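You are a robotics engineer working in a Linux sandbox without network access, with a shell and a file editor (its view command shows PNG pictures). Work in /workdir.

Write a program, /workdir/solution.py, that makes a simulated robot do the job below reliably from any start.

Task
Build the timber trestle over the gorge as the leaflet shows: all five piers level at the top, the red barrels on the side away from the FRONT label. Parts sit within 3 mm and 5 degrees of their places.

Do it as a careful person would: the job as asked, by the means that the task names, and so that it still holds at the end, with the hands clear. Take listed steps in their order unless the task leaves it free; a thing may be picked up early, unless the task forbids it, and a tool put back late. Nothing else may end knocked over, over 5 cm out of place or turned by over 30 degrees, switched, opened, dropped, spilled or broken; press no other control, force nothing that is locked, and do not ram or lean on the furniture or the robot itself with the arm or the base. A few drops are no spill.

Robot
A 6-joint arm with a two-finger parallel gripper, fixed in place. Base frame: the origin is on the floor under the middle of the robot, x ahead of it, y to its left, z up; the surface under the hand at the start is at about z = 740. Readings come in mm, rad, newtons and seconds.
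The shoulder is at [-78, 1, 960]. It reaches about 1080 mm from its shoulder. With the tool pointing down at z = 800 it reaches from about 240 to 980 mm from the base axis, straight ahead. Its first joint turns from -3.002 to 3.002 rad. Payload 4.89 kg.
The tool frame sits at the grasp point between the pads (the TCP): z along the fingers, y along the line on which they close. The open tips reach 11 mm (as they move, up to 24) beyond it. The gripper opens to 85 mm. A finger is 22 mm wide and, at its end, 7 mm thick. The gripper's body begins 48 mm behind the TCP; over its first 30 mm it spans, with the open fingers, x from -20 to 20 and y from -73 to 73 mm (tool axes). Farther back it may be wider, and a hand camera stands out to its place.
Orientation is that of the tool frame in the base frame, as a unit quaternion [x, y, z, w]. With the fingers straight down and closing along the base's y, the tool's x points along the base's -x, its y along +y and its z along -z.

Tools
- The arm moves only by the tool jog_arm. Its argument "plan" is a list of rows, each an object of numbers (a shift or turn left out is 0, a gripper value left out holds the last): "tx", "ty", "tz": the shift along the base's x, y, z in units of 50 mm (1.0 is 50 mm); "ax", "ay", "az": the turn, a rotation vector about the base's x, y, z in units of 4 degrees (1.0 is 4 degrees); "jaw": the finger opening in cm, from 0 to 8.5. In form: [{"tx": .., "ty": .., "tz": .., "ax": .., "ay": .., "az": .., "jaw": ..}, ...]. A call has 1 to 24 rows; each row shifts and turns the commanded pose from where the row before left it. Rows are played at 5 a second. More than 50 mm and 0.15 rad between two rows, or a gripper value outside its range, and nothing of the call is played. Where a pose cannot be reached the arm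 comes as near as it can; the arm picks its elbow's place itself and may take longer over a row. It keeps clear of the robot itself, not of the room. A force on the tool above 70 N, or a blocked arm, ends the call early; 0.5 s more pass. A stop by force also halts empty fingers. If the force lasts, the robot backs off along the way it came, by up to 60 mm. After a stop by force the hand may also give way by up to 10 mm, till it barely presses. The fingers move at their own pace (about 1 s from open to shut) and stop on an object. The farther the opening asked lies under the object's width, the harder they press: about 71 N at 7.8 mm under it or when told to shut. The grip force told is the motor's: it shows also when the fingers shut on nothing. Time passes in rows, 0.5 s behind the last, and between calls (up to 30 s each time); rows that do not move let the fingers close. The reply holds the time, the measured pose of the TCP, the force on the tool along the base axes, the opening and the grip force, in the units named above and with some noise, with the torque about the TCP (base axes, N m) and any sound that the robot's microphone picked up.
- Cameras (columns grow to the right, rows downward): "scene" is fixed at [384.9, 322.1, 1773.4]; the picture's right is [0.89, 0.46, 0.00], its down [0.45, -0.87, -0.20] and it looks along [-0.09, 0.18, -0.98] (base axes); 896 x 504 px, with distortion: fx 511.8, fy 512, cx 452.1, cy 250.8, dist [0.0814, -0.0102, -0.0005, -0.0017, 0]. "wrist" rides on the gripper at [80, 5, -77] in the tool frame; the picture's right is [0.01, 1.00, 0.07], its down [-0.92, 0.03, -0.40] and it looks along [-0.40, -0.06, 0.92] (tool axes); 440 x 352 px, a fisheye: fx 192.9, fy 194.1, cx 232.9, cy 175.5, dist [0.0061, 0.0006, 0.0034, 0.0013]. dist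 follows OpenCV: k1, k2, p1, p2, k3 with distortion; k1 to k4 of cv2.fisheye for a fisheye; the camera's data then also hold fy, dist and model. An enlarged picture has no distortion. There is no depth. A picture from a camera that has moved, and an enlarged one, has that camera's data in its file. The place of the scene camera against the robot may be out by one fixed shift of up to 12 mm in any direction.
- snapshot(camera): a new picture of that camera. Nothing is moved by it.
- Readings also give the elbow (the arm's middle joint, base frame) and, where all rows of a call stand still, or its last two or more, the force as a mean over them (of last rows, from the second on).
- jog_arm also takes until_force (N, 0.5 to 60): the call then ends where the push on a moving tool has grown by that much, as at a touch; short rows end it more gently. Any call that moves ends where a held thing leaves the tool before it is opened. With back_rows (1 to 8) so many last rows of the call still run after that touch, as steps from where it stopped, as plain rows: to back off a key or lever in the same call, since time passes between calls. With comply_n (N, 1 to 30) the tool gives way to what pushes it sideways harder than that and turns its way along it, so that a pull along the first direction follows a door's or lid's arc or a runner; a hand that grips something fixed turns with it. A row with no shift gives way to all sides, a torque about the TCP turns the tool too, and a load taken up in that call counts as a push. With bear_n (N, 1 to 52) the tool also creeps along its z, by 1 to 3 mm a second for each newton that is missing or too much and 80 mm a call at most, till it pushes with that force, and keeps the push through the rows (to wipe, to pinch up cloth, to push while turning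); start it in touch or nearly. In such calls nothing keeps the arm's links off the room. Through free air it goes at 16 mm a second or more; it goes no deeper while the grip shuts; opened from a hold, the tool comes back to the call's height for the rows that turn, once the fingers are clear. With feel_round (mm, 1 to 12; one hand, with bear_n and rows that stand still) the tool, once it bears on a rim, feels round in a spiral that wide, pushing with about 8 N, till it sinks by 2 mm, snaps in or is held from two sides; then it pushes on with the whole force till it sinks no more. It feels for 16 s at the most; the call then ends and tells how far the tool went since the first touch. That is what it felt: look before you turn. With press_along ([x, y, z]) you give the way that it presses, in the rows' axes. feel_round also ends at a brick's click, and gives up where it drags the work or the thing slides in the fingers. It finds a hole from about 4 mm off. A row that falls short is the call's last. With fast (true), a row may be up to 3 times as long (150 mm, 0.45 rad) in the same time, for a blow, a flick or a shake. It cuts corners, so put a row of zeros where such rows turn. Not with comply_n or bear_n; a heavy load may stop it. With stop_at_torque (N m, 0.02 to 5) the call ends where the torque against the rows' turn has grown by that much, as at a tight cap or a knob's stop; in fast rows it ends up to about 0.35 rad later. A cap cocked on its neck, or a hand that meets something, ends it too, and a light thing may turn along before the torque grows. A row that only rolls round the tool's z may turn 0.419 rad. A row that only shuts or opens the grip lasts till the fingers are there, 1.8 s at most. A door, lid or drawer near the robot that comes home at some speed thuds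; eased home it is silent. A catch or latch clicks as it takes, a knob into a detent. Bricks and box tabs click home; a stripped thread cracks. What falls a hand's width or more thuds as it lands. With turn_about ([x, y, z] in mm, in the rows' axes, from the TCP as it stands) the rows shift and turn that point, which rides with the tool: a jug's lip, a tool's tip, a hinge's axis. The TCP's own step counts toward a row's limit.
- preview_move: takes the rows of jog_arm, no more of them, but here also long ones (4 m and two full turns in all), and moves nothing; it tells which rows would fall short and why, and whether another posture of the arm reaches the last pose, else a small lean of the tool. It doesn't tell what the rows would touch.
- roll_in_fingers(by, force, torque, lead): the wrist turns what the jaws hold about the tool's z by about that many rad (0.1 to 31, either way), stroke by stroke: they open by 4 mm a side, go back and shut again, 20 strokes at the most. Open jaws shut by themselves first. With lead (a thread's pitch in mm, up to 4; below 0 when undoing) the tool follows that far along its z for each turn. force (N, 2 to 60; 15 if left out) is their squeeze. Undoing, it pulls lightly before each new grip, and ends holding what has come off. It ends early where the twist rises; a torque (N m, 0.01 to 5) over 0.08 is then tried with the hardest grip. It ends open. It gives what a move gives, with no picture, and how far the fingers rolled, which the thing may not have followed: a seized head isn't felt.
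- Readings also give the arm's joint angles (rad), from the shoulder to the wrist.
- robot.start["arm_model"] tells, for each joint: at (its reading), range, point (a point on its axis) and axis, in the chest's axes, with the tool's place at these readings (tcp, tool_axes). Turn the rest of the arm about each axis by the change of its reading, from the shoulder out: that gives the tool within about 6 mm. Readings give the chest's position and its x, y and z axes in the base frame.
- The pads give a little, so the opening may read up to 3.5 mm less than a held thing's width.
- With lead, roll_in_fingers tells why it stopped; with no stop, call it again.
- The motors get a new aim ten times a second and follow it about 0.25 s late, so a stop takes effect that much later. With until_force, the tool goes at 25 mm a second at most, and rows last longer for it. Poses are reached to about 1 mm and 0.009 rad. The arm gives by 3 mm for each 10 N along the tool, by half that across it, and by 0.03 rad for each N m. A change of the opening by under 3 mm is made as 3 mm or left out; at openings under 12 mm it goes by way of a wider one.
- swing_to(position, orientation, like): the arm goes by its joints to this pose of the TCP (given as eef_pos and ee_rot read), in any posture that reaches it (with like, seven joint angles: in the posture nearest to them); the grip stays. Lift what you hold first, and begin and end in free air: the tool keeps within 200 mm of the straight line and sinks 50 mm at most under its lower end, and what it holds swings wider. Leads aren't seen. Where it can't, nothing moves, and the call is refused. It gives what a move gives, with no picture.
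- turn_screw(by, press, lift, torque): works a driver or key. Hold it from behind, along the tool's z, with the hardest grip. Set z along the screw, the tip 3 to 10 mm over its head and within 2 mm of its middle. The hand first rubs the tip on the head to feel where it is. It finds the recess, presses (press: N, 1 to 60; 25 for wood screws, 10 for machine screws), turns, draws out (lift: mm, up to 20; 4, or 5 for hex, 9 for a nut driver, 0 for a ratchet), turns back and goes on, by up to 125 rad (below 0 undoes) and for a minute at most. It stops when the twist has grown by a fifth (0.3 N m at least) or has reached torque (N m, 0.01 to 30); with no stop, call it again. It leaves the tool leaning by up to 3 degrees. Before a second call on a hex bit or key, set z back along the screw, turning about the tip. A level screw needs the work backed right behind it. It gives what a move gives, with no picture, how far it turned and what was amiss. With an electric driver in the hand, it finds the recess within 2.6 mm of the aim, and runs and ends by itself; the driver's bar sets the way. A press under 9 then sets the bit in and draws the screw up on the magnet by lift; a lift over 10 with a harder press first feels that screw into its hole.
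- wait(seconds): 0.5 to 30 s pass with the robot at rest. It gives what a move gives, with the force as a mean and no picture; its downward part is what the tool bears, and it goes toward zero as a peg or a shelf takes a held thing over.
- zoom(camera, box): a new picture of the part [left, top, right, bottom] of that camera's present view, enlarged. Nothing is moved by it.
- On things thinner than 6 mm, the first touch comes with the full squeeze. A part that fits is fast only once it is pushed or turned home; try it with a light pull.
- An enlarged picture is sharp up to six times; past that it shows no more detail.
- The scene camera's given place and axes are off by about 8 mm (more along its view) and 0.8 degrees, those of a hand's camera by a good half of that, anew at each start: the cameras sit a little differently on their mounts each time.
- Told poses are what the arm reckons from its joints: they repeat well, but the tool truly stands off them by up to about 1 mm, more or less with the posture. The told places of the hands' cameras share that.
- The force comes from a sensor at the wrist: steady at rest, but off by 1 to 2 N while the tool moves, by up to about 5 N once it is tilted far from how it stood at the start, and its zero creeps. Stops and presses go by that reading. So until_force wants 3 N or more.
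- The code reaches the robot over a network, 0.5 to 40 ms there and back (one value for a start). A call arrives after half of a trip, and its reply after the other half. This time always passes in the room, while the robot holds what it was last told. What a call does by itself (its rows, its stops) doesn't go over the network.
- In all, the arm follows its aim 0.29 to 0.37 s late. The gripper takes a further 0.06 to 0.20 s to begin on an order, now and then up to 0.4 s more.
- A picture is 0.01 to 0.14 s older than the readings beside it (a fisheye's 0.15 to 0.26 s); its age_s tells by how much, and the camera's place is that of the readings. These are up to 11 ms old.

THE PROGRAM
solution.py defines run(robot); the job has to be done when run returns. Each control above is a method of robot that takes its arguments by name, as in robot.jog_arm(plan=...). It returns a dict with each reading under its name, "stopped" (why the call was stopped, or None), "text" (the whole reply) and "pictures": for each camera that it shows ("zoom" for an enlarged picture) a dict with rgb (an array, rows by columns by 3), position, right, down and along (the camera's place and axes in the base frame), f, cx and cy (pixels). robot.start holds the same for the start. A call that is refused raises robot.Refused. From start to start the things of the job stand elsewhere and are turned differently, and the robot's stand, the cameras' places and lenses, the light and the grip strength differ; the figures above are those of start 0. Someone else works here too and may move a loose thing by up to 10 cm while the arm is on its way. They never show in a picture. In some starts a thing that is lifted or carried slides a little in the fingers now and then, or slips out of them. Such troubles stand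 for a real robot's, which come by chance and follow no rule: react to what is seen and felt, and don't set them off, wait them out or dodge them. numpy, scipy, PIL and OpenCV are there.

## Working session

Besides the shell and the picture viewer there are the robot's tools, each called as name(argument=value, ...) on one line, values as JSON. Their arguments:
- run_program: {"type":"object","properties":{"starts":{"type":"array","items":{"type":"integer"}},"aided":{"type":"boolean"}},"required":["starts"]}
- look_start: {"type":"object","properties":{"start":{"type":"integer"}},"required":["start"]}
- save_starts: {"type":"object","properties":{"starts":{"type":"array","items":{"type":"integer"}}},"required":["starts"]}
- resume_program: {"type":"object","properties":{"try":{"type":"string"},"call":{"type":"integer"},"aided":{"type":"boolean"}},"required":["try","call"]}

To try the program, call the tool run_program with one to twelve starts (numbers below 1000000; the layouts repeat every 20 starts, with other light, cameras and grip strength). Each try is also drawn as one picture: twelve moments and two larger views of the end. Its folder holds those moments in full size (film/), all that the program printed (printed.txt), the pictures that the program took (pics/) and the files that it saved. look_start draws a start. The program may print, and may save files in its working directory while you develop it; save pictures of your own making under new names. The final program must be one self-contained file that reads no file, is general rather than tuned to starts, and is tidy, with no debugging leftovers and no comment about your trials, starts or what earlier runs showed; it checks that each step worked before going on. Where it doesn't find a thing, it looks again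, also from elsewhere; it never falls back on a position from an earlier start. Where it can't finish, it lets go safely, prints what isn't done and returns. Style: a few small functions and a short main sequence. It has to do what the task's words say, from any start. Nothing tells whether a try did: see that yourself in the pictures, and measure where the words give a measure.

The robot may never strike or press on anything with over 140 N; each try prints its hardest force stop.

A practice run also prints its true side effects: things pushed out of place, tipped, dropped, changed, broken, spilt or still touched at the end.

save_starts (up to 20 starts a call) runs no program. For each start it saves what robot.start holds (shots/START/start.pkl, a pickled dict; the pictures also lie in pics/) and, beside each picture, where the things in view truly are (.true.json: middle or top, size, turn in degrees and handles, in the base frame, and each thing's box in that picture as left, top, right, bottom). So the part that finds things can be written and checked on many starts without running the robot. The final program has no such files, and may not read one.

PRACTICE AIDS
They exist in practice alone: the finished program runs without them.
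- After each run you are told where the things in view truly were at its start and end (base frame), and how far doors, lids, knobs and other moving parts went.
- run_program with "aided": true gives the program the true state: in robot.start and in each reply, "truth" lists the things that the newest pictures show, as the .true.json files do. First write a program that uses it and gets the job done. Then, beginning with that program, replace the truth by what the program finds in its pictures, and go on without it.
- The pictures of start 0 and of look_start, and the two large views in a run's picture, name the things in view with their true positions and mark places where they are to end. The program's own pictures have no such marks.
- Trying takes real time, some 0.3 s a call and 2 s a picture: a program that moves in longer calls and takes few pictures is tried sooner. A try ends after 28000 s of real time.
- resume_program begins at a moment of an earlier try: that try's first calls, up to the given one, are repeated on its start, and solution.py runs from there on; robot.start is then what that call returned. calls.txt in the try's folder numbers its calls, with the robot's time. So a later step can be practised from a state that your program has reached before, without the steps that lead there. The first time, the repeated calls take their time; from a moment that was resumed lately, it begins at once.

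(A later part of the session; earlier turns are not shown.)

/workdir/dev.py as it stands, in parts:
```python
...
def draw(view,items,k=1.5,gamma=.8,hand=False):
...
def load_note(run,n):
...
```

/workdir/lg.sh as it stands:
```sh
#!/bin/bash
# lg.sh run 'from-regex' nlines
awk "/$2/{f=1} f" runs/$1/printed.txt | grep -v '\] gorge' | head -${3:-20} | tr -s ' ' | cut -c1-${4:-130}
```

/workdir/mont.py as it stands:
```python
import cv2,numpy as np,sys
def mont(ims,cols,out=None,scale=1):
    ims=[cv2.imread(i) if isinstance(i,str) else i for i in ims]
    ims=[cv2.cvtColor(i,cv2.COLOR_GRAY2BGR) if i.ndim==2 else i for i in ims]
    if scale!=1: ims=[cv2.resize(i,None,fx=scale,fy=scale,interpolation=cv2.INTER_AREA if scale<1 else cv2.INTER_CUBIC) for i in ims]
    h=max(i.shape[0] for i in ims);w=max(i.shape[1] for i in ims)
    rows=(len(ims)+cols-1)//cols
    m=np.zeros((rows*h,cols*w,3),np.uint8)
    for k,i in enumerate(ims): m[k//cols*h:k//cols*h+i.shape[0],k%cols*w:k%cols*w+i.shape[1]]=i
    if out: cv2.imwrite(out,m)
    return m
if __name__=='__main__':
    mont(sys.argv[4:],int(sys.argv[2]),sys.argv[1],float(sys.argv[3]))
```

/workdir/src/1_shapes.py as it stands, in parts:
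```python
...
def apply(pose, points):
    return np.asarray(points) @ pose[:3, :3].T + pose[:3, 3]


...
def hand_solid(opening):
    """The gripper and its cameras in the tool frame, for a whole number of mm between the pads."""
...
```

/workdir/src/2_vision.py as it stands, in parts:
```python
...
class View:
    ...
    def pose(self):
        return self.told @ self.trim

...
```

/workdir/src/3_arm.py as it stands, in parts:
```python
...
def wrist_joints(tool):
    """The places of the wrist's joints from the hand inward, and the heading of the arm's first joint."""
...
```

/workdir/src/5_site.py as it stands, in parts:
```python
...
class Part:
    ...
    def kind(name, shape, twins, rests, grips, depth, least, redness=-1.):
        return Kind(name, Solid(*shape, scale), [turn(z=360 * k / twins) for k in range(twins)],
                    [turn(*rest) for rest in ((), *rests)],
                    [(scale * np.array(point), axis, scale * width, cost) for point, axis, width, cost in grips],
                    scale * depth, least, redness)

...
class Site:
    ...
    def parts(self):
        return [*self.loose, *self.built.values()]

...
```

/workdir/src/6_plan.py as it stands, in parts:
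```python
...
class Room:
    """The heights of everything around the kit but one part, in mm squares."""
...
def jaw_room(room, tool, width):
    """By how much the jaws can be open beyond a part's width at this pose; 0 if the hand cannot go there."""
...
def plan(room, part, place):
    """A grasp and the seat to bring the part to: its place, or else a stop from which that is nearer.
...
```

```bash
cd /workdir && cat src/5_site.py src/6_plan.py
```

```text
# ---------------------------------------------------------------- the parts and their places

@dataclass(eq=False)
class Kind:
    name: str
    solid: Solid
    twins: list        # the turns that leave it as it is
    rests: list        # the turns in which it can lie, upright first
    grips: list        # (point, closing axis, width, cost)
    depth: float       # how far it goes into its seat
    least: float       # the share of its edges that has to show
    redness: float     # the least log(red / green) of its faces

    def lying(self, rest):
        """The pose in which it lies that way on z = 0, with its middle over the origin."""
        pose = rest @ shift(*-self.solid.middle)
        return shift(z=-apply(pose, self.solid.corners)[:, 2].min()) @ pose


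@dataclass(eq=False)
class Part:
    kind: Kind
    pose: np.ndarray
    score: float = 0.

    @property
    def body(self):
        return self.kind.solid, self.pose

    @property
    def middle(self):
        return apply(self.pose, self.kind.solid.middle)

    @property
    def points(self):
        return apply(self.pose, self.kind.solid.points)

    def overlaps(self, other):
        at, normals = self.kind.solid.skin.transpose(1, 0, 2)
        inside, corners = apply(inv(other.pose) @ self.pose, at - 2 * normals), other.kind.solid.corners
        return ((inside > corners.min(0) - 1) & (inside < corners.max(0) + 1)).all(1).mean() > .25

    def miss(self, place):
        """How far it is from a place, in mm and in degrees."""
        angle = min(norm(turn_of(inv(place.pose @ twin) @ self.pose)) for twin in self.kind.twins)
        if len(self.kind.twins) > 2:
            angle = tilt_of(inv(place.pose) @ self.pose)
        return np.array([norm(self.middle - place.middle), angle])


def leaflet_steps(scale):
    """The kind of part and its pose in the kit's frame for each step, in the leaflet's order."""
    def kind(name, shape, twins, rests, grips, depth, least, redness=-1.):
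        return Kind(name, Solid(*shape, scale), [turn(z=360 * k / twins) for k in range(twins)],
                    [turn(*rest) for rest in ((), *rests)],
                    [(scale * np.array(point), axis, scale * width, cost) for point, axis, width, cost in grips],
                    scale * depth, least, redness)

    def place(x, y, z, yaw=0):
        return shift(x * scale, y * scale, z * scale) @ turn(z=yaw)

    def pier(rank):
        name, top, plain = ('shortest', 'short', 'medium', 'tall', 'tallest')[rank], pier_height(rank), rank not in (2, 3)
        grips = [((0, 0, top - 3.5), X, 8, 0)]
        return (kind(f'{name} pier', pier_shape(rank), 1 + plain, [(0, 90), (0, -90)][plain:], grips, 9, .27),
                place(SOCKET_X[rank], 0, CAP_Z - top))

    abutment = kind('abutment', abutment_shape(), 1, [(0, 90), (0, -90), (90,), (-90,)],
                    [((0, 0, 17), Y, 58, 0), ((0, 0, 17), X, 26, 1)], 6.3, .38)
    stringer = kind('stringer', stringer_shape(), 2, [],
                    [((x, 0, 9.5), Y, 10, abs(abs(x) - 84) / 20) for x in range(-140, 141, 56)], 16.5, .5)
    deck = kind('deck', deck_shape(), 2, [],
                [((x, 0, 9.5), Y, 57, abs(x) / 20) for x in range(-60, 61, 20)], 7, .45)
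    barrel = kind('barrel', barrel_shape(), 12, [(90,)],
                  [((0, 0, 10.5), apply(turn(z=yaw), X), 14.3, 0) for yaw in range(0, 180, 30)], 6.7, .5, .45)
    return [pier(4), (abutment, place(-KEY_X, 0, BANK_Z)), (abutment, place(KEY_X, 0, BANK_Z, 180)),
            pier(2), pier(3), pier(0), pier(1),
            *[(stringer, place(0, y, CAP_Z)) for y in (16, -16)],
            *[(deck, place(x, 0, CAP_Z + 7)) for x in (-87.2, 87.2)],
            *[(barrel, place(SOCKET_X[rank], PIN_Y, CAP_Z + 3)) for rank in (2, 3)]]


def redness(part, views):
    """The median log(red / green) of the part's visible faces."""
    at, normals = apply(part.pose, part.kind.solid.skin[:, 0]), part.kind.solid.skin[:, 1] @ part.pose[:3, :3].T
    colours = [np.ones((1, 3))]
    for view in views:
        seen = view.sees(at, among=(unit(view.eye - at) * normals).sum(1) > .3)
        if seen.any():
            colours.append(sample(view.rgb, view.project(at[None, seen]))[0] + 5.)
    red, green, _ = np.vstack(colours).T
    return np.median(np.log(red / green))


def distinct(parts):
    """The parts by falling score, without those that overlap a better one."""
    kept = []
    for part in sorted(parts, key=lambda part: -part.score):
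        if not any(part.overlaps(better) for better in kept):
            kept.append(part)
    return kept


class Site:
    """What is known of the table: the board, the gorge, its places, the parts in them and the loose parts."""

    def __init__(self, kit, scale):
        self.kit, self.scale, self.loose, self.built, self.surveys = kit, scale, [], {}, 0
        self.gorge = Part(Kind('gorge', Solid(*gorge_shape(), scale), [np.eye(4)], [], [], 0, .4, 0), kit)
        self.holders, self.board = Solid(*holders_shape(), scale), Solid([BOARD], scale=scale)
        self.table = scale * BOARD[:, 2].min()
        self.places = [Part(kind, kit @ pose) for kind, pose in leaflet_steps(scale)]

    def parts(self):
        return [*self.loose, *self.built.values()]

    def bodies(self, without=None):
        return [(self.holders, self.kit), *(part.body for part in (self.gorge, *self.parts()) if part is not without)]

    def missing(self):
        return Counter(place.kind for place in self.places) - Counter(part.kind for part in self.parts())

    def match(self, part, views, spread=(4, 4, 2, 3, 3, 5), blurs=(3, 2, 1.2, .7, .5), axes=np.eye(4)):
        return Part(part.kind, *fit(*part.body, views, spread, blurs, self.bodies(part), axes))

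    def measure(self, part, views, spread, axes=np.eye(4)):
        """A close match. Strong edges nearby can draw a wide search off, so narrow ones go first."""
        blurs = (2.5, 1.5, 1, .6, .4, .3, .3)
        matches = [self.match(part, views, spread, blurs[first:], axes) for first in (4, 2, 0)]
        return max(matches, key=lambda match: match.score - .015 * matches.index(match))

    def follow_gorge(self, pose):
        """The gorge stands loose: it takes its places and what is built along."""
        moved = pose @ inv(self.gorge.pose)
        for part in (self.gorge, *self.places, *self.built.values()):
            part.pose = moved @ part.pose

    def settled(self, part):
        """The part as it comes to rest on the board and the table."""
        points, middle = part.points[part.points[:, 2] < part.middle[2]], part.middle
        on_board = self.board.contains(apply(inv(self.kit), points) * (1, 1, 0) - Z)
        gaps, lever = points[:, 2] - self.kit[2, 3] - self.table * ~on_board, points - middle
        outer = ConvexHull(np.c_[lever[:, :2], gaps], qhull_options='QJ').vertices
        rise, *tip = linprog([1, 0, 0], np.c_[-np.ones(len(outer)), -lever[outer, 1], lever[outer, 0]], gaps[outer],
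                             bounds=[(None, None), (-.2, .2), (-.2, .2)]).x
        return Part(part.kind, shift(*middle + rise * Z) @ turn(*np.degrees(tip)) @ shift(*-middle) @ part.pose)

    def guesses(self, kind, views):
        """Parts of this kind that might explain the edges in pictures taken from one place."""
        x = apply(inv(self.kit), views[0].eye)[0]
        edges, found = EdgeMap(views, self.kit, (x - 340, -340), (x + 340, 180), 2., self.bodies()), []
        for rest in kind.rests:
            yaws = 0, 360 / (len(kind.twins) if rest is kind.rests[0] else 1)
            parts = [Part(kind, pose, score) for score, pose in edges.search(kind.solid, kind.lying(rest), yaws, 25)]
            found += distinct(part for part in parts if redness(part, views) > kind.redness)
        for part in sorted(found, key=lambda part: -part.score)[:4]:
            sight = (part.middle - views[0].eye) / (part.middle - views[0].eye)[2]
            yield from (Part(kind, shift(*drop * sight) @ part.pose) for drop in (0, self.table))
            yield self.settled(Part(kind, shift(*self.table / 3 * sight) @ part.pose))

    def polished(self, part, stations):
        """A rough match slid along its length to where it fits best. It scores less if it does not rest
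        on the board or the table, or is not seen whole from two places."""
        views = sum(stations, [])
        slid = [self.match(Part(part.kind, part.pose @ shift(x)), views) for x in range(-27, 28, 9)]
        free = max(slid, key=lambda match: match.score)
        resting = self.match(self.settled(free), views, (2, 2, .5, .3, .3, 1), (1.5, 1, .5))
        part = resting if resting.score > .8 * free.score else Part(part.kind, free.pose, .8 * free.score)
        sightings = sum(np.any([view.frames(part.points) for view in station], 0) for station in stations)
        return Part(part.kind, part.pose, part.score * np.minimum(sightings / 2, 1).mean())

    def accept(self, parts, margin=0.):
        for part in distinct(parts):
            if part.score > .6 * part.kind.least: LOG.append(part)  #DEV
            wanted = part.kind in self.missing() and part.score > part.kind.least + margin
            if wanted and not any(map(part.overlaps, self.parts())):
                self.loose.append(part)

    def take_stock(self, stations):
        """Finds the loose parts: where they last were, in their places, the piers in holders, or anywhere."""
        views, last = sum(stations, []), self.loose
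        self.loose = []
        last += [place for place in self.places if place not in self.built]
        last += [Part(kind, self.kit @ shift(x * self.scale) @ turn(z=yaw))
                 for kind in self.missing() if 'pier' in kind.name for x in HOLDER_X for yaw in (0, 180)]
        likely = [self.match(part, views, (1, 1, .7, .5, 1, 1), (1.5, 1, .5)) for part in last]
        self.accept(likely, .06)
        for kind in sorted(self.missing(), key=lambda kind: -len(kind.solid.edges)):
            rough = distinct(self.match(guess, views) for station in stations for guess in self.guesses(kind, station))
            self.accept([self.polished(part, stations) for part in rough[:6]] + [part for part in likely if part.kind is kind])


# ---------------------------------------------------------------- planning

BALL = 62 * unit(grid((-1, 0, 1), (-1, 0, 1), (-1, 0)))


class Room:
    """The heights of everything around the kit but one part, in mm squares."""

    def __init__(self, site, without=None, leaflet=True):
        self.site, self.back = site, shift(800, 600) @ inv(site.kit)
        self.heights = np.full((1200, 1600), site.table, np.float32)
        pieces = [apply(self.back @ pose, piece) for solid, pose in ((site.board, site.kit), *site.bodies(without))
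                  for piece in solid.pieces]
        for piece in sorted(pieces, key=lambda piece: piece[:, 2].max()):
            cv2.fillConvexPoly(self.heights, cv2.convexHull(piece[:, :2].round().astype(np.int32)), piece[:, 2].max())
        if leaflet:    # it leans back somewhere behind the board
            self.heights[700:, 455:1145] = np.minimum(2 * np.arange(500), 265)[:, None]
        self.widened = lru_cache(None)(lambda margin: cv2.dilate(self.heights, np.ones((2 * margin + 1,) * 2)))

    def gap(self, points, margin):
        """How far the points are above whatever lies within `margin` to their sides."""
        x, y, z = apply(self.back, points).T
        return (z - self.widened(margin)[y.round().clip(0, 1199).astype(int), x.round().clip(0, 1599).astype(int)]).min()

    def hand_gap(self, tool, opening, margin, load=np.zeros((0, 3))):
        joints = (wrist_joints(tool)[0][:, None] + BALL).reshape(-1, 3)
        return self.gap(np.vstack([apply(tool, hand_solid(round(opening)).points), apply(tool, load), joints]), margin)

    def stops(self, kind):
        """Ways to put a part down on the board, easy to reach and far from everything."""
        room = cv2.distanceTransform((abs(self.heights) < .5).astype(np.uint8), cv2.DIST_L2, 3)[::10, ::10]
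        spots = apply(inv(self.back), grid(np.arange(0, 1600, 10), np.arange(0, 1200, 10), (0,)))
        merit = room.T.ravel() - abs(norm(spots - SHOULDER, axis=1) - 620) / 10
        for _ in range(3):
            spot = spots[merit.argmax()]
            merit[norm(spots - spot, axis=1) < 130] = -np.inf
            for rest, yaw in product(kind.rests, range(0, 360, 45)):
                stop = Part(kind, shift(*spot) @ turn(z=yaw + yaw_of(self.site.kit)) @ kind.lying(rest))
                if self.gap(stop.points, 5) > -.5:
                    yield stop


@dataclass(eq=False)
class Grasp:
    pose: np.ndarray    # of the tool, in the part's frame
    width: float
    cost: float


@lru_cache(None)
def grasps_of(kind):
    grasps = []
    for (point, axis, width, cost), side, angle, back in product(kind.grips, (1, -1), range(0, 360, 10), (0, 3, 6, 9)):
        ahead = apply(turn(*angle * axis), X if axis[2] else -Z)
        pose = shift(*point + ahead * (6.5 - back - tip_reach(width)))
        pose[:3, :3] = np.transpose([np.cross(side * axis, ahead), side * axis, ahead])
        grasps.append(Grasp(pose, width, cost + back / 2))
    return grasps


def way_out(tool, distance):
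    """The tool moved up by about that distance, in the plane of its pads."""
    return shift(*distance * unit(Z - tool[2, 1] * tool[:3, 1])) @ tool


def jaw_room(room, tool, width):
    """By how much the jaws can be open beyond a part's width at this pose; 0 if the hand cannot go there."""
    if reachable(tool) and reachable(way_out(tool, 30)):
        for extra, margin in ((14, 5), (10, 2), (5, 1)):
            if width + extra < 85 and min(room.hand_gap(tool, opening, margin) for opening in (width + extra, width)) > 1.5:
                return extra
    return 0


def effort(room, pose, grasp):
    """How awkward it is to hold a part that lies in this pose."""
    tool = pose @ grasp.pose
    lean = tilt_of(tool @ DOWN)
    if lean > 66 or abs(tool[2, 1]) > .6 or not (extra := jaw_room(room, tool, grasp.width)):
        return np.inf
    camera_behind = tool[:3, 0] @ room.site.kit[:3, 1]
    return lean / 10 + 12 / extra + .3 * camera_behind + 6 / (posture(tool)[2] + 2)


def plan(room, part, place):
    """A grasp and the seat to bring the part to: its place, or else a stop from which that is nearer.
    The part's pose is changed to the twin that the grasp is meant for."""
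    kind, grasps = part.kind, grasps_of(part.kind)

    def efforts(pose, among=np.zeros(len(grasps))):
        return np.array([effort(room, pose, grasp) if cost < np.inf else np.inf for grasp, cost in zip(grasps, among)])

    own, put = np.array([grasp.cost for grasp in grasps]), 2 * efforts(place.pose)
    direct = np.array([own + efforts(part.pose @ twin, put) + put for twin in kind.twins])
    if direct.min() < np.inf:
        twin, best = np.unravel_index(direct.argmin(), direct.shape)
        part.pose = part.pose @ kind.twins[twin]
        return replace(grasps[best]), place
    pick, choices = own + efforts(part.pose), []
    for stop in room.stops(kind):
        if (there := pick + efforts(stop.pose, pick)).min() < np.inf:
            onward = (own + efforts(stop.pose, put) + put).min()
            if onward < np.inf or tilt_of(stop.pose) < tilt_of(part.pose) - 30:
                choices.append((there.min() + min(onward, 100), replace(grasps[there.argmin()]), stop))
    if not choices:
        raise Trouble('the hand cannot get at it')
    return min(choices, key=lambda choice: choice[0])[1:]
```

```bash
cd /workdir && cat src/7_work.py dev.py sn.py
```

```text
# ---------------------------------------------------------------- handling

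IN_PLACE = (2.2, 3.5)    # mm, degrees


def travel(arm, room, goal, load=np.zeros((0, 3))):
    """Goes up, across above everything, and down to the goal."""
    for height in np.arange(0, 420, 15) + min(arm.aim[2, 3], goal[2, 3]):
        ends = [within_reach(shift(z=max(height - pose[2, 3], 0)) @ pose) for pose in (arm.aim, goal)]
        if all(room.hand_gap(pose, arm.opening, 12, load) > 12 for pose in path(*ends, step=20.)):
            break
    arm.go(*ends, goal, step=25. if len(load) else 35.)


def go_beside(arm, room, tool, aside, up, load=np.zeros((0, 3))):
    """Goes to a free place above a tool pose and along its closing line, counted towards the front."""
    side = np.sign((apply(room.site.kit, (0, -300, 0)) - tool[:3, 3]) @ tool[:3, 1] + .01)
    pose = within_reach(shift(z=up) @ tool @ shift(y=aside * side))
    travel(arm, room, within_reach(shift(z=max(15 - room.hand_gap(pose, arm.opening, 12, load), 0)) @ pose), load)


def track_gorge(arm, site, seat):
    """Measures the gorge around one of its places."""
    points = site.gorge.points
    reach = seat.kind.solid.radius + 60
    views = arm.look(points[norm((points - seat.middle)[:, :2], axis=1) < reach], span=1., margin=.03)
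    seen = site.measure(site.gorge, views, (2, 2, .5, .01, .01, .5))
    note('gorge', views, site, site.gorge.pose, seen, 'n%d score %.2f off %s %.2f' % (len(views), seen.score, (apply(seen.pose @ inv(site.gorge.pose), seat.middle) - seat.middle).round(1), yaw_of(seen.pose @ inv(site.gorge.pose))))  #DEV
    if seen.score < seen.kind.least:
        raise Trouble('the gorge is not where it was')
    site.follow_gorge(seen.pose)


def inspect(arm, site, part, tool):
    """Measures a part from two places above a tool pose."""
    room, views = Room(site), []
    for aside, up in ((55, 75), (-40, 55)):
        go_beside(arm, room, tool, aside, up)
        views += arm.look(part.points)
    seen = site.measure(part, views, (3, 3, 2, 2, 2, 3))
    resting = site.settled(seen)
    if (resting.miss(seen) < (4, 8)).all():
        before, part.pose = part.pose, resting.pose
        resting = site.measure(part, views, (2, 2, 1, .1, .1, 2))
        print('  resting %.2f free %.2f' % (resting.score, seen.score), resting.miss(seen).round(1)); part.pose = before  #DEV
        seen = resting if resting.score > seen.score - .05 else seen
    note('inspect', views, site, part.pose, seen, 'n%d score %.2f moved %s' % (len(views), seen.score, seen.miss(part).round(1)))  #DEV
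    if seen.score < part.kind.least + .06:
        site.loose.remove(part)
        raise Trouble('it is not where it was')
    part.pose = seen.pose


def size_up(arm, site, part, place):
    """Looks at a part closely; gives the grasp for it and the seat to bring it to."""
    room = Room(site, part)
    for _ in range(3):
        grasp, seat = plan(room, part, place)
        planned = replace(part)
        print('  plan: width %.1f cost %.1f lean %.0f -> %.0f, to place %s' % (grasp.width, grasp.cost, tilt_of(part.pose @ grasp.pose @ DOWN), tilt_of(seat.pose @ grasp.pose @ DOWN), seat.miss(place).round()))  #DEV
        arm.jaws(grasp.width + jaw_room(room, part.pose @ grasp.pose, grasp.width))
        inspect(arm, site, part, part.pose @ grasp.pose)
        if (part.miss(planned) < (2.5, 4)).all():
            return grasp, seat
    raise Trouble('it could not be measured')


def pick_up(arm, site, part, grasp):
    tool = part.pose @ grasp.pose
    travel(arm, Room(site, part), way_out(tool, 34))
    arm.home_in(way_out(tool, 28))
    if arm.move(tool, step=5., until_force=12):
        raise Trouble('the fingers met something')
    arm.jaws(grasp.width - 6.5)
    print('  width %.1f of %.1f, force %.0f' % (arm.opening, grasp.width, arm.reading['finger_force']))  #DEV
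    if not arm.holds(grasp.width):
        raise Trouble('the fingers did not shut on it')
    off = inv(tool) @ arm.tool
    grasp.pose = grasp.pose @ shift(off[0, 3], 0, off[2, 3]) @ turn(y=turn_of(off)[1])


def slid_part(site, part, tool, opening, views):
    """The best match of a held part among the ways it can slide between the pads, the shorter the likelier."""
    tips, expected = tool @ shift(z=tip_reach(opening) - 7), replace(part)

    def best(bases, slides, spread, blurs):
        matches = []
        for base, (x, z, angle) in product(bases, slides):
            part.pose = tips @ shift(x, 0, z) @ turn(y=angle) @ inv(tips) @ base.pose
            matches.append(site.match(part, views, spread, blurs, tool))
        return max(matches, key=lambda match: match.score - .02 * np.log1p(match.miss(expected).sum() / 2))

    rough = best([expected], grid((-6, 0, 6), (-4, 0, 4, 8), (-16, -8, 0, 8, 16)), (3, .2, 2, .2, 4, .2), (2, 1.2, .7, .4))
    return best([expected, rough], grid((-1.5, 0, 1.5), (-1.5, 0, 1.5), (-1, 0, 1)), (1.5, .4, 1.5, .5, 1, .4), (.8, .5, .3, .3))


def measure_grasp(arm, site, part, grasp):
    """Sees how the part sits in the fingers."""
    part.pose = arm.tool @ inv(grasp.pose)
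    views = arm.look(part.points, span=.5, margin=.07)
    t = time.process_time()  #DEV
    seen = slid_part(site, part, arm.tool, arm.opening, views)
    note('held', views, site, arm.tool @ inv(grasp.pose), seen, 'n%d %.0fs score %.2f slid %s %s' % (len(views), time.process_time() - t, seen.score, (inv(arm.tool) @ seen.pose - inv(grasp.pose))[:3, 3].round(1), turn_of(inv(arm.tool) @ seen.pose @ grasp.pose).round(1)))  #DEV
    part.pose, grasp.pose = seen.pose, inv(seen.pose) @ arm.tool


def let_go(arm, room, width):
    """Takes the pressure off, opens, and rises."""
    arm.go(arm.tool)
    arm.jaws(width + max(jaw_room(room, arm.tool, width), 5))
    arm.go(way_out(arm.aim, 30), step=10.)


def set_down(arm, site, part, grasp, seat):
    """Carries the held part to a seat, lowers it until it sits there, and lets go."""
    room, depth, in_bridge = Room(site, part), part.kind.depth, seat in site.places
    for nudge in (0, 0, 1.8, -1.8):
        arm.go(way_out(arm.aim, 30), step=10.)
        load = apply(inv(grasp.pose), part.kind.solid.points)
        go_beside(arm, room, seat.pose @ grasp.pose, 27, depth + 16, load)
        measure_grasp(arm, site, part, grasp)
        if in_bridge:
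            track_gorge(arm, site, seat)
        tool = seat.pose @ grasp.pose @ shift(nudge)
        travel(arm, room, shift(z=depth + 16) @ tool, apply(inv(grasp.pose), part.kind.solid.points))
        arm.home_in(*(shift(z=depth + height) @ tool for height in (12, 8, 4)))
        part.pose = arm.tool @ inv(grasp.pose); print('  hover: off', abs(part.points - seat.points)[:, :2].max(0).round(1), end='')  #DEV
        stop = arm.move(shift(z=-3) @ tool, step=2., until_force=9)
        print('  down: off', (arm.tool - tool)[:3, 3].round(1), turn_of(arm.tool @ inv(tool)).round(1), arm.reading['force'], str(stop)[15:30])  #DEV
        if not arm.holds(grasp.width):
            raise Trouble('it slipped out of the fingers')
        if arm.tool[2, 3] < tool[2, 3] + 1.8 or not in_bridge:
            part.pose = seat.pose
            return let_go(arm, room, grasp.width)
    raise Trouble('it does not go into its seat')


def put_aside(arm, site, part, grasp, origin):
    """Puts the held part down on a free spot, or else where it came from."""
    room = Room(site, part)
    stops = (stop for stop in room.stops(part.kind) if effort(room, stop.pose, grasp) < np.inf)
    set_down(arm, site, part, grasp, next(stops, origin))


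def bring(arm, site, part, grasp, seat):
    """Moves a part to a seat. One that is down in it already, but askew, is only pushed straight."""
    origin = replace(part)
    pick_up(arm, site, part, grasp)
    if (part.miss(seat) < (8, 8)).all() and abs(part.middle - seat.middle)[2] < 1.5:
        arm.move(seat.pose @ grasp.pose, step=1., until_force=9)
        part.pose = arm.tool @ inv(grasp.pose)
        return let_go(arm, Room(site, part), grasp.width)
    try:
        set_down(arm, site, part, grasp, seat)
    except Trouble:
        print('  !! at %s' % (apply(inv(site.kit), arm.tool[:3, 3]).round()), arm.opening, arm.reading['finger_force'], arm.reading.get('sound'))  #DEV
        if arm.holds(grasp.width):
            put_aside(arm, site, part, grasp, origin)
        raise


def fill(arm, site, place):
    """Brings the nearest fitting part to a place or, where one grasp cannot do that, a step nearer."""
    parts = [part for part in site.loose if part.kind is place.kind]
    if not parts:
        raise Trouble('it was not found')
    part = min(parts, key=lambda part: norm(part.middle - place.middle))
    grasp, seat = size_up(arm, site, part, place)
    if (part.miss(place) > IN_PLACE).any():
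        bring(arm, site, part, grasp, seat)
        inspect(arm, site, part, seat.pose @ grasp.pose)
    if seat is place:
        track_gorge(arm, site, place)
    print('  miss', part.miss(place).round(1))  #DEV
    if (part.miss(place) < IN_PLACE).all():
        site.loose.remove(part)
        site.built[place] = part


def look_round(arm, site):
    arm.go(within_reach(shift(z=max(site.kit[2, 3] + 250 - arm.aim[2, 3], 0)) @ arm.aim))
    stations = survey(arm, site.kit, site.surveys)
    site.surveys += 1
    note('survey', sum(stations, []), site, None, None, '', sizes=[len(s) for s in stations])  #DEV
    site.take_stock(stations)
    print('missing', [k.name for k in site.missing()], [(p.kind.name, apply(inv(site.kit), p.middle).round().tolist(), round(tilt_of(p.pose)), round(float(p.score), 2)) for p in site.loose])  #DEV


def run(robot):
    arm = Arm(robot)
    site = Site(*find_kit(arm))
    look_round(arm, site)
    troubles = []  #DEV
    for place in site.places:
        for _ in range(4):
            print(place.kind.name, 'call', arm.calls, 't %.0f' % (time.time() - T0))  #DEV
            try:
                fill(arm, site, place)
            except Trouble as trouble:
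                print(f'{place.kind.name}: {trouble}')
                troubles.append((place.kind.name, str(trouble)[:50], arm.calls))  #DEV
                arm.jaws(arm.opening + 10)
                look_round(arm, site)
            if place in site.built:
                break
        else:
            break
    arm.move(within_reach(shift(z=200) @ arm.aim))
    stations = survey(arm, site.kit, 0); note('final', sum(stations, []), site, None, None, '', sizes=[len(s) for s in stations])  #DEV
    arm.move(station(site.kit, -200, -300, 320, 90, 0))
    print(' ' * 2500, 'BUILT', len(site.built), troubles, 't %.0f' % (time.time() - T0))  #DEV
import glob,pickle,json,time,sys
exec(''.join(open(f).read() for f in sorted(glob.glob('/workdir/src/[0-9]*.py'))))
from mont import mont
def scene_view(n):
    s=pickle.load(open(f'shots/{n}/start.pkl','rb')); p=dict(s['pictures']['scene'])
    K=np.array([[p['f'],0,p['cx']-.5],[0,p['fy'],p['cy']-.5],[0,0,1]])
    p['rgb']=cv2.undistort(p['rgb'],K,p['dist'])
    return View(p), json.load(open(f'shots/{n}/pics/000_scene.true.json'))['things'], s
def true_kit(t):
    g=lambda k:np.array([x for x in t if x['name'].startswith(k+' ')][0]['centre'],float)
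    a,b=g('tallest'),g('shortest'); s=norm((b-a)[:2])/550
    o=a+(b-a)*245/550
    return shift(o[0],o[1],a[2]-46.3*s)@turn(z=np.degrees(np.arctan2((b-a)[1],(b-a)[0]))),s
def unpack(ds,trim,opening=85):
    out=[]
    for d in ds:
        T=d['told']
        out.append(View(dict(rgb=d['rgb'],f=d['f'],cx=d['centre'][0]+.5,cy=d['centre'][1]+.5,right=T[:3,0],down=T[:3,1],along=T[:3,2],position=T[:3,3]),trim,[(hand_screen(d.get('opening',opening)),d['tool'])]))
    return out
def draw(view,items,k=1.5,gamma=.8,hand=False):
    im=cv2.resize(np.uint8(255*(view.rgb[:,:,::-1]/255)**gamma),None,fx=k,fy=k,interpolation=cv2.INTER_CUBIC)
    for i,(solid,pose) in enumerate(items):
        near=[apply(pose,solid.edges[view.outline(solid,pose,[x for j,x in enumerate(items) if j!=i]),0])]
        for p in (view.project(near[0])+.5)*k-.5: cv2.circle(im,tuple((p*16).round().astype(int)),12,[(0,0,255),(255,0,255),(0,255,255),(255,255,0)][i%4],-1,cv2.LINE_AA,4)
    if hand:
        m=cv2.resize(view.unhidden([]),None,fx=k,fy=k)
        cv2.drawContours(im,cv2.findContours(1-m,cv2.RETR_LIST,1)[0],-1,(0,255,0),1)
    return im
def load(n):
    D=pickle.load(open(f'data/s{n}.pkl','rb'))
    trim=D['trim'].copy(); V=unpack(D['cal'],trim); S=unpack(D['views'],trim)
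    P,s=fit(Solid(*gorge_shape(),step=4.),D['kit']@np.diag([D['scale']]*3+[1]),V+S,(5, 5, 5, .005, .005, 1, 1, 3, 3, 3, .4, .4, .4), (2,1.2, .7, .5))
    truth=[]
    for t in D['truth']:
        if 'centre' in t and not any(norm(np.subtract(t['centre'],u['centre']))<2 for u in truth): truth.append(t)
    return Site(shift(*P[:3,3])@turn(z=yaw_of(P)),norm(P[:3,0])),V,S,truth
def report(p,truth):
    nm=p.kind.name.split()
    c=[t for t in truth if all(w in t['name'].split() for w in nm)]
    t=min(c,key=lambda t:norm(p.middle-t['centre']))
    d=p.middle-t['centre']; tilt=np.degrees(np.arccos(np.clip(p.pose[2,2],-1,1)))
    per=360/len(p.kind.twins)
    dy=(np.degrees(np.arctan2(p.pose[1,0],p.pose[0,0]))-t['yaw']+per/2)%per-per/2
    return '%.2f d=%.0f yaw%+.0f tilt %.0f/%d'%(p.score,norm(d),dy,tilt,t['tilt'])

def stocked(n):
    kit,scale,ps=pickle.load(open(f'data/p{n}.pkl','rb')); site=Site(kit,scale)
    K={p.kind.name:p.kind for p in site.places}
    site.loose=[Part(K[nm],pose) for nm,pose in ps]
    site.loose=[site.settled(p) if p.kind.name=='stringer' else p for p in site.loose]
    return site
SITES={}
def load_note(run,n):
    D=pickle.load(open(f'runs/{run}/n{n:03d}.pkl','rb')); st=D['state']
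    if run not in SITES: SITES[run]=Site(st['kit'],st['scale'])
    site=SITES[run]; site.built={}; site.follow_gorge(st['gorge'])
    K={p.kind.name:p.kind for p in (*site.places,site.gorge)}
    site.loose=[Part(K[nm],p) for nm,p in st['loose']]
    site.built={site.places[i]:Part(site.places[i].kind,p) for i,p in st['built']}
    part=None
    if D['kind']:
        c=[p for p in (site.gorge,*site.parts()) if p.kind.name==D['kind']]
        part=min(c,key=lambda p:norm((p.pose-D['seen'])[:3,3])) if c else Part(K[D['kind']],D['seen'])
        if part is not site.gorge: part.pose=D['before']
    return unpack(D['views'],D['trim']),site,part,D
def notes(run,tag):
    import re
    return [int(m) for m in re.findall(r'\[(\d+)\] '+tag,open(f'runs/{run}/printed.txt').read())]
def stations_of(V,D):
    it=iter(V); return [[next(it) for _ in range(k)] for k in D['sizes']]
from dev import *
ims=[]
k=float(sys.argv[1]); run=None
for a in sys.argv[2:]:
    if '_' in a: run=a; continue
    V,site,part,D=load_note(run,int(a))
    for v in V:
        B=[(part.kind.solid,D['seen'])] if part else [p.body for p in site.parts()]
        im=draw(v,B,k); cv2.putText(im,a,(5,20),0,.7,(0,255,0),2); ims.append(im)
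mont(ims,min(len(ims),int(2000/440/k)),'v/a.png')
```

```bash
cd /workdir && ls runs | tail -30 && ls runs/014_0 | grep -v pkl && ls runs/014_0/film && ./lg.sh 014_0 '^stringer' 30 170
```

```text
009_start7
009_start8
009_start9
010_start0
010_start11
010_start12
010_start13
010_start14
010_start15
010_start16
010_start17
010_start18
010_start19
011_start0
011_start11
012_start11
013_start0
013_start21
013_start24
013_start27
013_start32
013_start39
014_start0
014_start22
014_start23
014_start25
014_start26
014_start28
014_start32
014_start37ls: cannot access 'runs/014_0': No such file or directory
```

```bash
cd /workdir && ls runs/014_start0 | grep -v pkl && ls runs/014_start0/film && ./lg.sh 014_start0 '^stringer' 24 200; du -sh runs; df -h /workdir | tail -1
```

```text
calls.txt
film
film.png
pics
printed.txt
solution.py
00_0s.png
01_29s.png
02_78s.png
03_102s.png
04_121s.png
05_153s.png
06_183s.png
07_230s.png
08_272s.png
09_338s.png
10_395s.png
11_489s.png
stringer call 276 t 513
 plan: width 9.5 cost 4.3 lean 10 -> 10, to place [0. 0.]
 resting 0.85 free 0.85 [0. 0.1]
 [41] inspect n4 score 0.85 moved [0.2 0.1]
stringer: the fingers met something
 [42] survey 
missing [] [('barrel', [-301.0, -160.0, 9.0], 0, 0.88), ('barrel', [280.0, -141.0, 8.0], 0, 0.78), ('stringer', [-1.0, -140.0, 5.0], 1, 0.7), ('stringer', [6.0, -85.0, 5.0], 0, 0.67), ('deck', [-279.0
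stringer call 318 t 542
 plan: width 9.5 cost 4.3 lean 10 -> 10, to place [0. 0.]
 resting 0.84 free 0.85 [0. 0.3]
 [43] inspect n4 score 0.84 moved [0.3 0. ]
stringer: the fingers met something
 [44] survey 
missing [] [('barrel', [-301.0, -160.0, 9.0], 0, 0.85), ('barrel', [280.0, -141.0, 10.0], 0, 0.76), ('stringer', [6.0, -85.0, 6.0], 0, 0.69), ('stringer', [-0.0, -140.0, 6.0], 2, 0.68), ('deck', [-279
stringer call 360 t 570
 plan: width 9.5 cost 4.3 lean 10 -> 10, to place [0. 0.]
 resting 0.84 free 0.84 [0. 0.1]
 [45] inspect n4 score 0.84 moved [0.4 0.3]
stringer: the fingers met something
 [46] survey 
missing [] [('barrel', [-301.0, -160.0, 9.0], 0, 0.88), ('barrel', [280.0, -141.0, 9.0], 0, 0.79), ('stringer', [-1.0, -140.0, 6.0], 3, 0.7), ('stringer', [6.0, -85.0, 5.0], 0, 0.68), ('deck', [-279.0
stringer call 402 t 596
 plan: width 9.5 cost 4.3 lean 10 -> 10, to place [0. 0.]
 resting 0.85 free 0.85 [0. 0.1]
3.9G	runs
/dev/vda        252G  6.0G   76G   8% /
```

```bash
cd /workdir && export OMP_NUM_THREADS=1 OPENBLAS_NUM_THREADS=1 && sed -n 276,292p runs/014_start0/calls.txt | cut -c1-260; python3 sn.py 1.1 014_start0 41
```

```text
276 345.1 s zoom
277 345.2 s zoom
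278 348.3 s jog_arm
279 351.9 s jog_arm
280 352.0 s zoom
281 352.0 s zoom
282 353.4 s jog_arm
283 353.4 s zoom
284 353.5 s zoom
285 355.3 s jog_arm
286 356.3 s jog_arm
287 357.7 s jog_arm
288 359.6 s jog_arm
289 361.6 s jog_arm
290 365.2 s jog_arm
291 365.2 s zoom
292 365.2 s zoom
```

View /workdir/v/a.png

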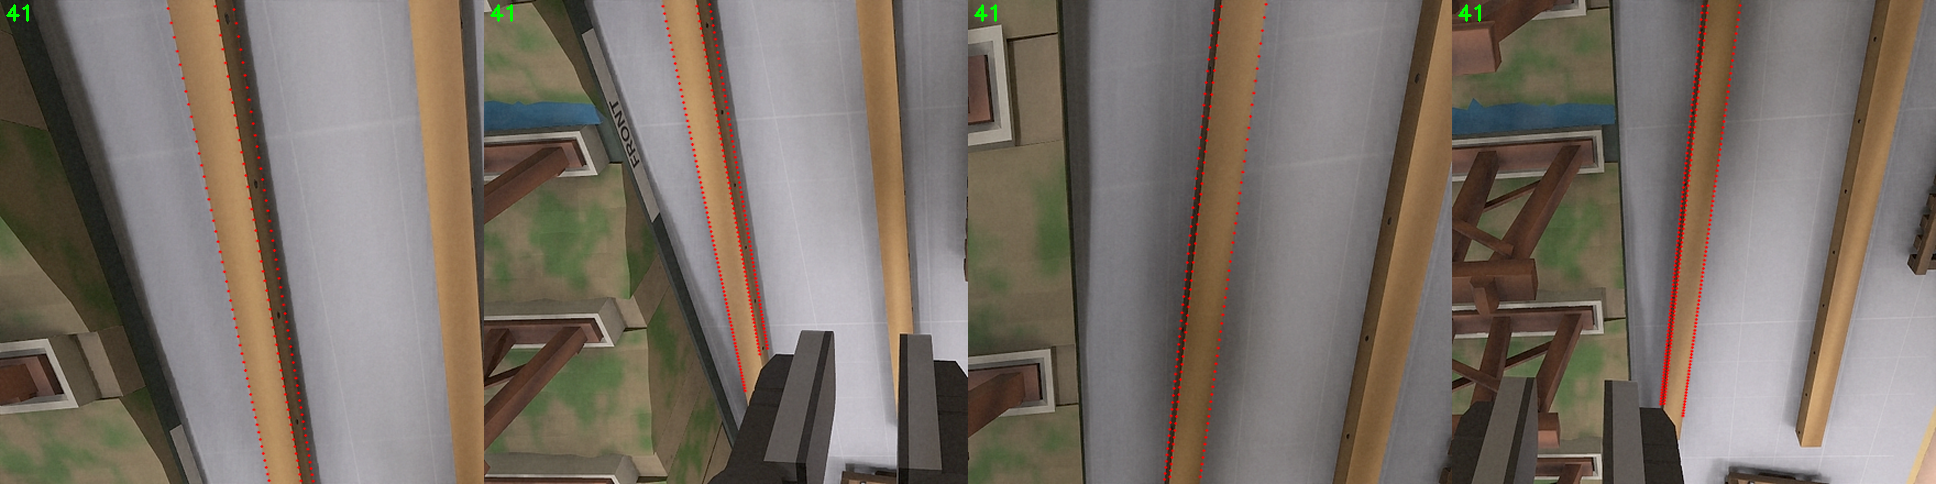

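View /workdir/runs/014_start0/film/11_489s.png

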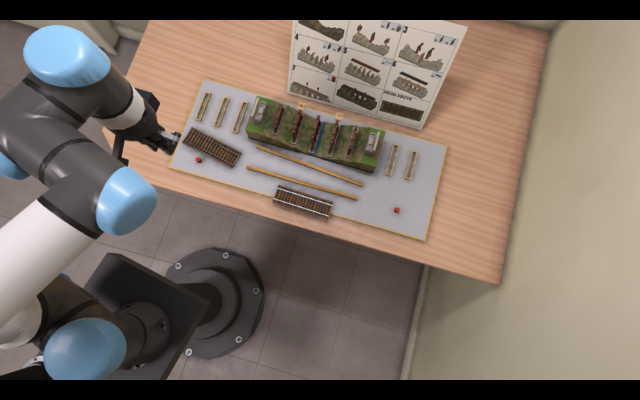

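```bash
cd /workdir && export OMP_NUM_THREADS=1 OPENBLAS_NUM_THREADS=1 && cat > t11.py <<'E'
from dev import *
for run,n in (('014_start0',41),):
    V,site,part,D=load_note(run,n); part.pose=D['seen']
    place=[p for p in site.places if p not in site.built][0]
    room=Room(site,part)
    g,seat=plan(room,part,place)
    K=inv(site.kit); tool=part.pose@g.pose
    print((K@part.pose).round(2)); print((K@tool).round(2), g.cost, g.pose[:3,3].round(1), jaw_room(room,tool,g.width), site.scale)
    for op in (23,19,14,9):
        pts=hand_solid(op).points
        for m in (1,5,8,12):
            x,y,z=apply(room.back@tool,pts).T
            gap=z-room.widened(m)[y.round().astype(int),x.round().astype(int)]
            i=gap.argmin(); print(op,m,gap[i].round(1),pts[i].round(),apply(K@tool,pts[i]).round())
    print(apply(K,wrist_joints(tool)[0]).round())
E
python3 t11.py
```

```text
[[-1.000e+00 -8.000e-02  0.000e+00  6.250e+00]
 [ 8.000e-02 -1.000e+00 -0.000e+00 -8.516e+01]
 [ 0.000e+00 -0.000e+00  1.000e+00 -5.200e-01]
 [ 0.000e+00  0.000e+00  0.000e+00  1.000e+00]]
[[ 9.800e-01 -8.000e-02 -1.700e-01 -1.667e+01]
 [-8.000e-02 -1.000e+00  1.000e-02 -8.335e+01]
 [-1.700e-01 -0.000e+00 -9.800e-01  2.889e+01]
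 [ 0.000e+00  0.000e+00  0.000e+00  1.000e+00]] 4.3 [23.   0.  29.4] 5 0.9502557350526588
23 1 -44.5 [ 15. -42. -15.] [  4. -42.  41.]
23 5 -45.3 [ 20. -38. -15.] [  8. -47.  40.]
23 8 -51.0 [ 15. -42. -15.] [  4. -42.  41.]
23 12 -51.8 [ 20. -41. -15.] [  8. -44.  40.]
19 1 3.3 [11. 16. 24.] [ -11. -100.    3.]
19 5 -45.4 [ 20. -39. -15.] [  8. -46.  40.]
19 8 -45.4 [ 20. -36. -15.] [  8. -49.  40.]
19 12 -51.9 [ 20. -39. -15.] [  8. -46.  40.]
14 1 3.2 [11. 14. 24.] [-11. -98.   3.]
14 5 -45.5 [ 20. -38. -15.] [  8. -47.  40.]
14 8 -45.5 [ 20. -36. -15.] [  8. -49.  40.]
14 12 -50.2 [  9. -38. -15.] [ -2. -46.  42.]
9 1 3.2 [11. 12. 24.] [-11. -95.   3.]
9 5 -28.5 [  2. -42. -29.] [ -6. -42.  57.]
9 8 -45.5 [ 20. -36. -15.] [  8. -50.  40.]
9 12 -45.5 [ 20. -31. -15.] [  7. -54.  40.]
[[  25.  -87.  267.]
 [ -40. -162.  278.]
 [  62. -250.  278.]]
```

```bash
cd /workdir && grep -h ' width ' runs/014_*/printed.txt | grep -v plan | awk '{printf "%s/%s ", $2,$4}' | tr -d , | fold -w 200 | head -5; echo; awk "/^barrel/{f=1} f" runs/014_start26/printed.txt | head -34 | tr -s ' ' | cut -c1-150
```

```text
7.5/7.6 55.1/55.1 55.1/55.1 7.5/7.6 7.5/7.6 7.5/7.6 7.5/7.6 7.7/7.7 7.7/7.9 57.0/57.1 57.0/57.1 57.0/57.1 7.7/7.9 7.7/7.9 7.7/7.9 7.7/7.9 2.8/9.8 7.6/7.7 55.9/55.9 55.9/55.9 7.6/7.7 7.6/7.7 7.6/7.7 7.
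6/7.7 9.6/9.6 3.1/9.6 2.4/9.6 3.1/9.6 2.4/9.6 7.6/7.8 56.9/56.7 56.4/56.7 7.6/7.8 7.6/7.8 7.6/7.8 7.6/7.8 9.6/9.8 9.6/9.8 9.6/9.8 55.6/55.7 55.6/55.7 13.9/14.0 13.9/14.0 13.9/14.0 13.9/14.0 7.5/7.7 55
.8/55.6 55.8/55.6 7.5/7.7 7.5/7.7 7.5/7.7 7.5/7.7 9.5/9.6 9.5/9.6 9.5/9.6 9.5/9.6 9.5/9.6 7.2/7.4 54.0/54.0 54.0/54.0 7.2/7.4 7.2/7.4 7.2/7.4 7.2/7.4 9.2/9.3 9.2/9.3 52.8/53.0 52.8/53.0 13.3/13.3 13.3
/13.3 8.1/7.9 25.5/25.7 57.3/57.4 57.3/57.4 8.1/7.9 8.1/7.9 8.1/7.9 8.1/7.9 9.9/9.9 9.9/9.9 56.4/56.4 56.4/56.4 14.0/14.2 14.0/14.2 
barrel call 451 t 717
 plan: width 14.0 cost 0.0 lean 0 -> 0, to place [0. 0.]
 resting 0.87 free 0.87 [0.1 0.4]
 [59] inspect n2 score 0.87 moved [0.6 0.2]
 width 13.9 of 14.0, force 48
 [60] held n1 1s score 0.70 slid [ 0.1 -0.2 -0.2] [ 0.1 -0. 0. ]
 [61] gorge n1 score 0.57 off [ 0.1 -0.3 0.2] 0.05
 hover: off [0.2 0.4] down: off [-0.1 0. 0. ] [-0.4 0.1 0. ] [0.3, -0.6, 5.0] 
 [62] inspect n2 score 0.76 moved [0.5 0.4]
 [63] gorge n1 score 0.63 off [0.4 0.1 0. ] -0.22
 miss [0.7 0.4]
barrel call 477 t 746
 plan: width 14.0 cost 0.0 lean 0 -> 0, to place [0. 0.]
 resting 0.81 free 0.80 [0. 0.1]
 [64] inspect n2 score 0.81 moved [0.1 0. ]
 width 13.9 of 14.0, force 46
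 [65] held n1 1s score 0.72 slid [0.2 0.1 0.3] [-0. 0.6 -0. ]
 [66] gorge n1 score 0.42 off [ 0.2 -0.3 -0.2] -0.24
 hover: off [1. 0.1] down: off [0.4 0.6 6.6] [ 0.3 -0.4 -0.1] [-0.1, 0.3, 1.4] 7: the force on
 [67] held n1 1s score 0.70 slid [ 0.1 -0.1 -0.2] [-0. -0.3 -0. ]
 [68] gorge n1 score 0.55 off [ 0.5 -0.9 -0.1] -0.18
 hover: off [0.4 0. ] down: off [0.1 0.5 6.8] [-0.1 0. -0. ] [0.1, 0.2, 1.3] 7: the force on
 [69] held n1 1s score 0.70 slid [-0.2 -0.2 -0.1] [0. 0. 0.]
 [70] gorge n1 score 0.52 off [ 0.5 -1. -0. ] -0.01
 hover: off [0.6 0.9] down: off [0.3 0.7 6.9] [-0. 0.1 0. ] [0.2, 0.0, 1.2] 7: the force on
 [71] held n1 1s score 0.69 slid [ 0.3 0.1 -0.3] [ 0.1 -0.4 0. ]
 [72] gorge n1 score 0.58 off [-0.4 0. 0. ] 0.22
 hover: off [0.3 1.5] down: off [-0. 0.1 6.9] [-0.1 0.1 -0.1] [0.4, 0.0, -0.8] 7: the force on
 !! at [ 55. 45. 133.] 13.9 46.1 None
 [73] held n1 1s score 0.74 slid [ 0.1 -0.1 0.1] [0.1 0.2 0. ]
 hover: off [0.2 0.3] down: off [-0.2 -0.6 0.6] [ 0.2 -0. 0.1] [0.5, -1.6, 7.0] 
barrel: it does not go into its seat
 [74] survey 
missing [] [('barrel', [-260.0, -131.0, 9.0], 0, 0.85)]
```

```bash
cd /workdir && export OMP_NUM_THREADS=1 OPENBLAS_NUM_THREADS=1 && cat > sn.py <<'E'
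from dev import *
ims=[]
k=float(sys.argv[1]); run=None; al=False
for a in sys.argv[2:]:
    if a=='all': al=True; continue
    if '_' in a: run=a; continue
    V,site,part,D=load_note(run,int(a))
    for v in V:
        B=[(part.kind.solid,D['seen'])] if part else [p.body for p in site.parts()]
        if al and part: B+=[p.body for p in site.parts() if p is not part]
        im=draw(v,B,k); cv2.putText(im,a,(5,20),0,.7,(0,255,0),2); ims.append(im)
mont(ims,min(len(ims),int(2000/440/k)),'v/a.png')
E
python3 sn.py 1.1 all 014_start26 66 68 70 72;  awk "/\[74\]/{f=1} f" runs/014_start26/printed.txt | head -34 | tr -s ' ' | cut -c1-120
```

```text
 [74] survey 
missing [] [('barrel', [-260.0, -131.0, 9.0], 0, 0.85)]
barrel call 565 t 842
 plan: width 14.0 cost 0.0 lean 0 -> 0, to place [0. 0.]
 resting 0.83 free 0.82 [0. 0.3]
 [75] inspect n2 score 0.83 moved [0.8 0.2]
 width 13.9 of 14.0, force 43
 [76] held n1 1s score 0.70 slid [ 0.3 0. -1.1] [-0. -0.3 -0. ]
 [77] gorge n1 score 0.60 off [ 0.3 -1.2 -0. ] -0.09
 hover: off [0.2 0.1] down: off [0.7 0.8 7.5] [ 0.6 0.1 -0.2] [0.2, 0.4, 0.4] 7: the force on
 [78] held n1 1s score 0.69 slid [ 0.6 0.1 -0.1] [ 0. 0.3 -0. ]
 [79] gorge n1 score 0.35 off [ 0.2 -0.4 -0.1] 0.02
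 !! at [ 28. 41. 156.] 13.9 42.1 None
 [80] held n1 1s score 0.68 slid [-0.3 -0.1 0.5] [ 0.1 -0.1 -0. ]
 hover: off [0.1 0.6] down: off [ 0.2 -0.7 0.4] [ 0.2 0.1 -0. ] [0.4, -1.6, 6.8] 
barrel: the gorge is not where it was
 [81] survey 
missing [] [('barrel', [-260.0, -131.0, 9.0], 0, 0.83)]
barrel call 630 t 903
 plan: width 14.0 cost 0.0 lean 0 -> 0, to place [0. 0.]
 resting 0.89 free 0.88 [0. 0.3]
 [82] inspect n2 score 0.89 moved [0.2 0.1]
 width 13.9 of 14.0, force 43
 [83] held n1 1s score 0.73 slid [ 0. -0.2 -0.8] [ 0. -0.1 0. ]
 [84] gorge n1 score 0.66 off [ 0.2 0.1 -0. ] -0.02
 hover: off [0.1 0.1] down: off [0.2 0.7 7.5] [-0. -0. -0.4] [0.2, 0.4, 1.0] 7: the force on
 [85] held n1 1s score 0.70 slid [0. 0.3 0.1] [0. 0.1 0. ]
 [86] gorge n1 score 0.49 off [-0.9 1.7 -0. ] 0.14
 hover: off [1. 0.7] down: off [-0.3 0.7 7.2] [ 0.1 -0.1 -0. ] [0.4, 0.2, 1.5] 7: the force on
 [87] held n1 1s score 0.72 slid [-0.1 -0.1 0.4] [-0. -0.1 -0. ]
 [88] gorge n1 score 0.65 off [-0.1 -0.2 0.1] 0.01
 hover: off [0.5 1.7] down: off [0.2 0.9 6.8] [0.3 0.3 0.1] [0.1, 0.1, 1.3] 7: the force on
 [89] held n1 1s score 0.74 slid [-0.2 -0. 0.1] [-0. -0. -0.]
 [90] gorge n1 score 0.55 off [-0.3 1.9 -0. ] -0.00
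```

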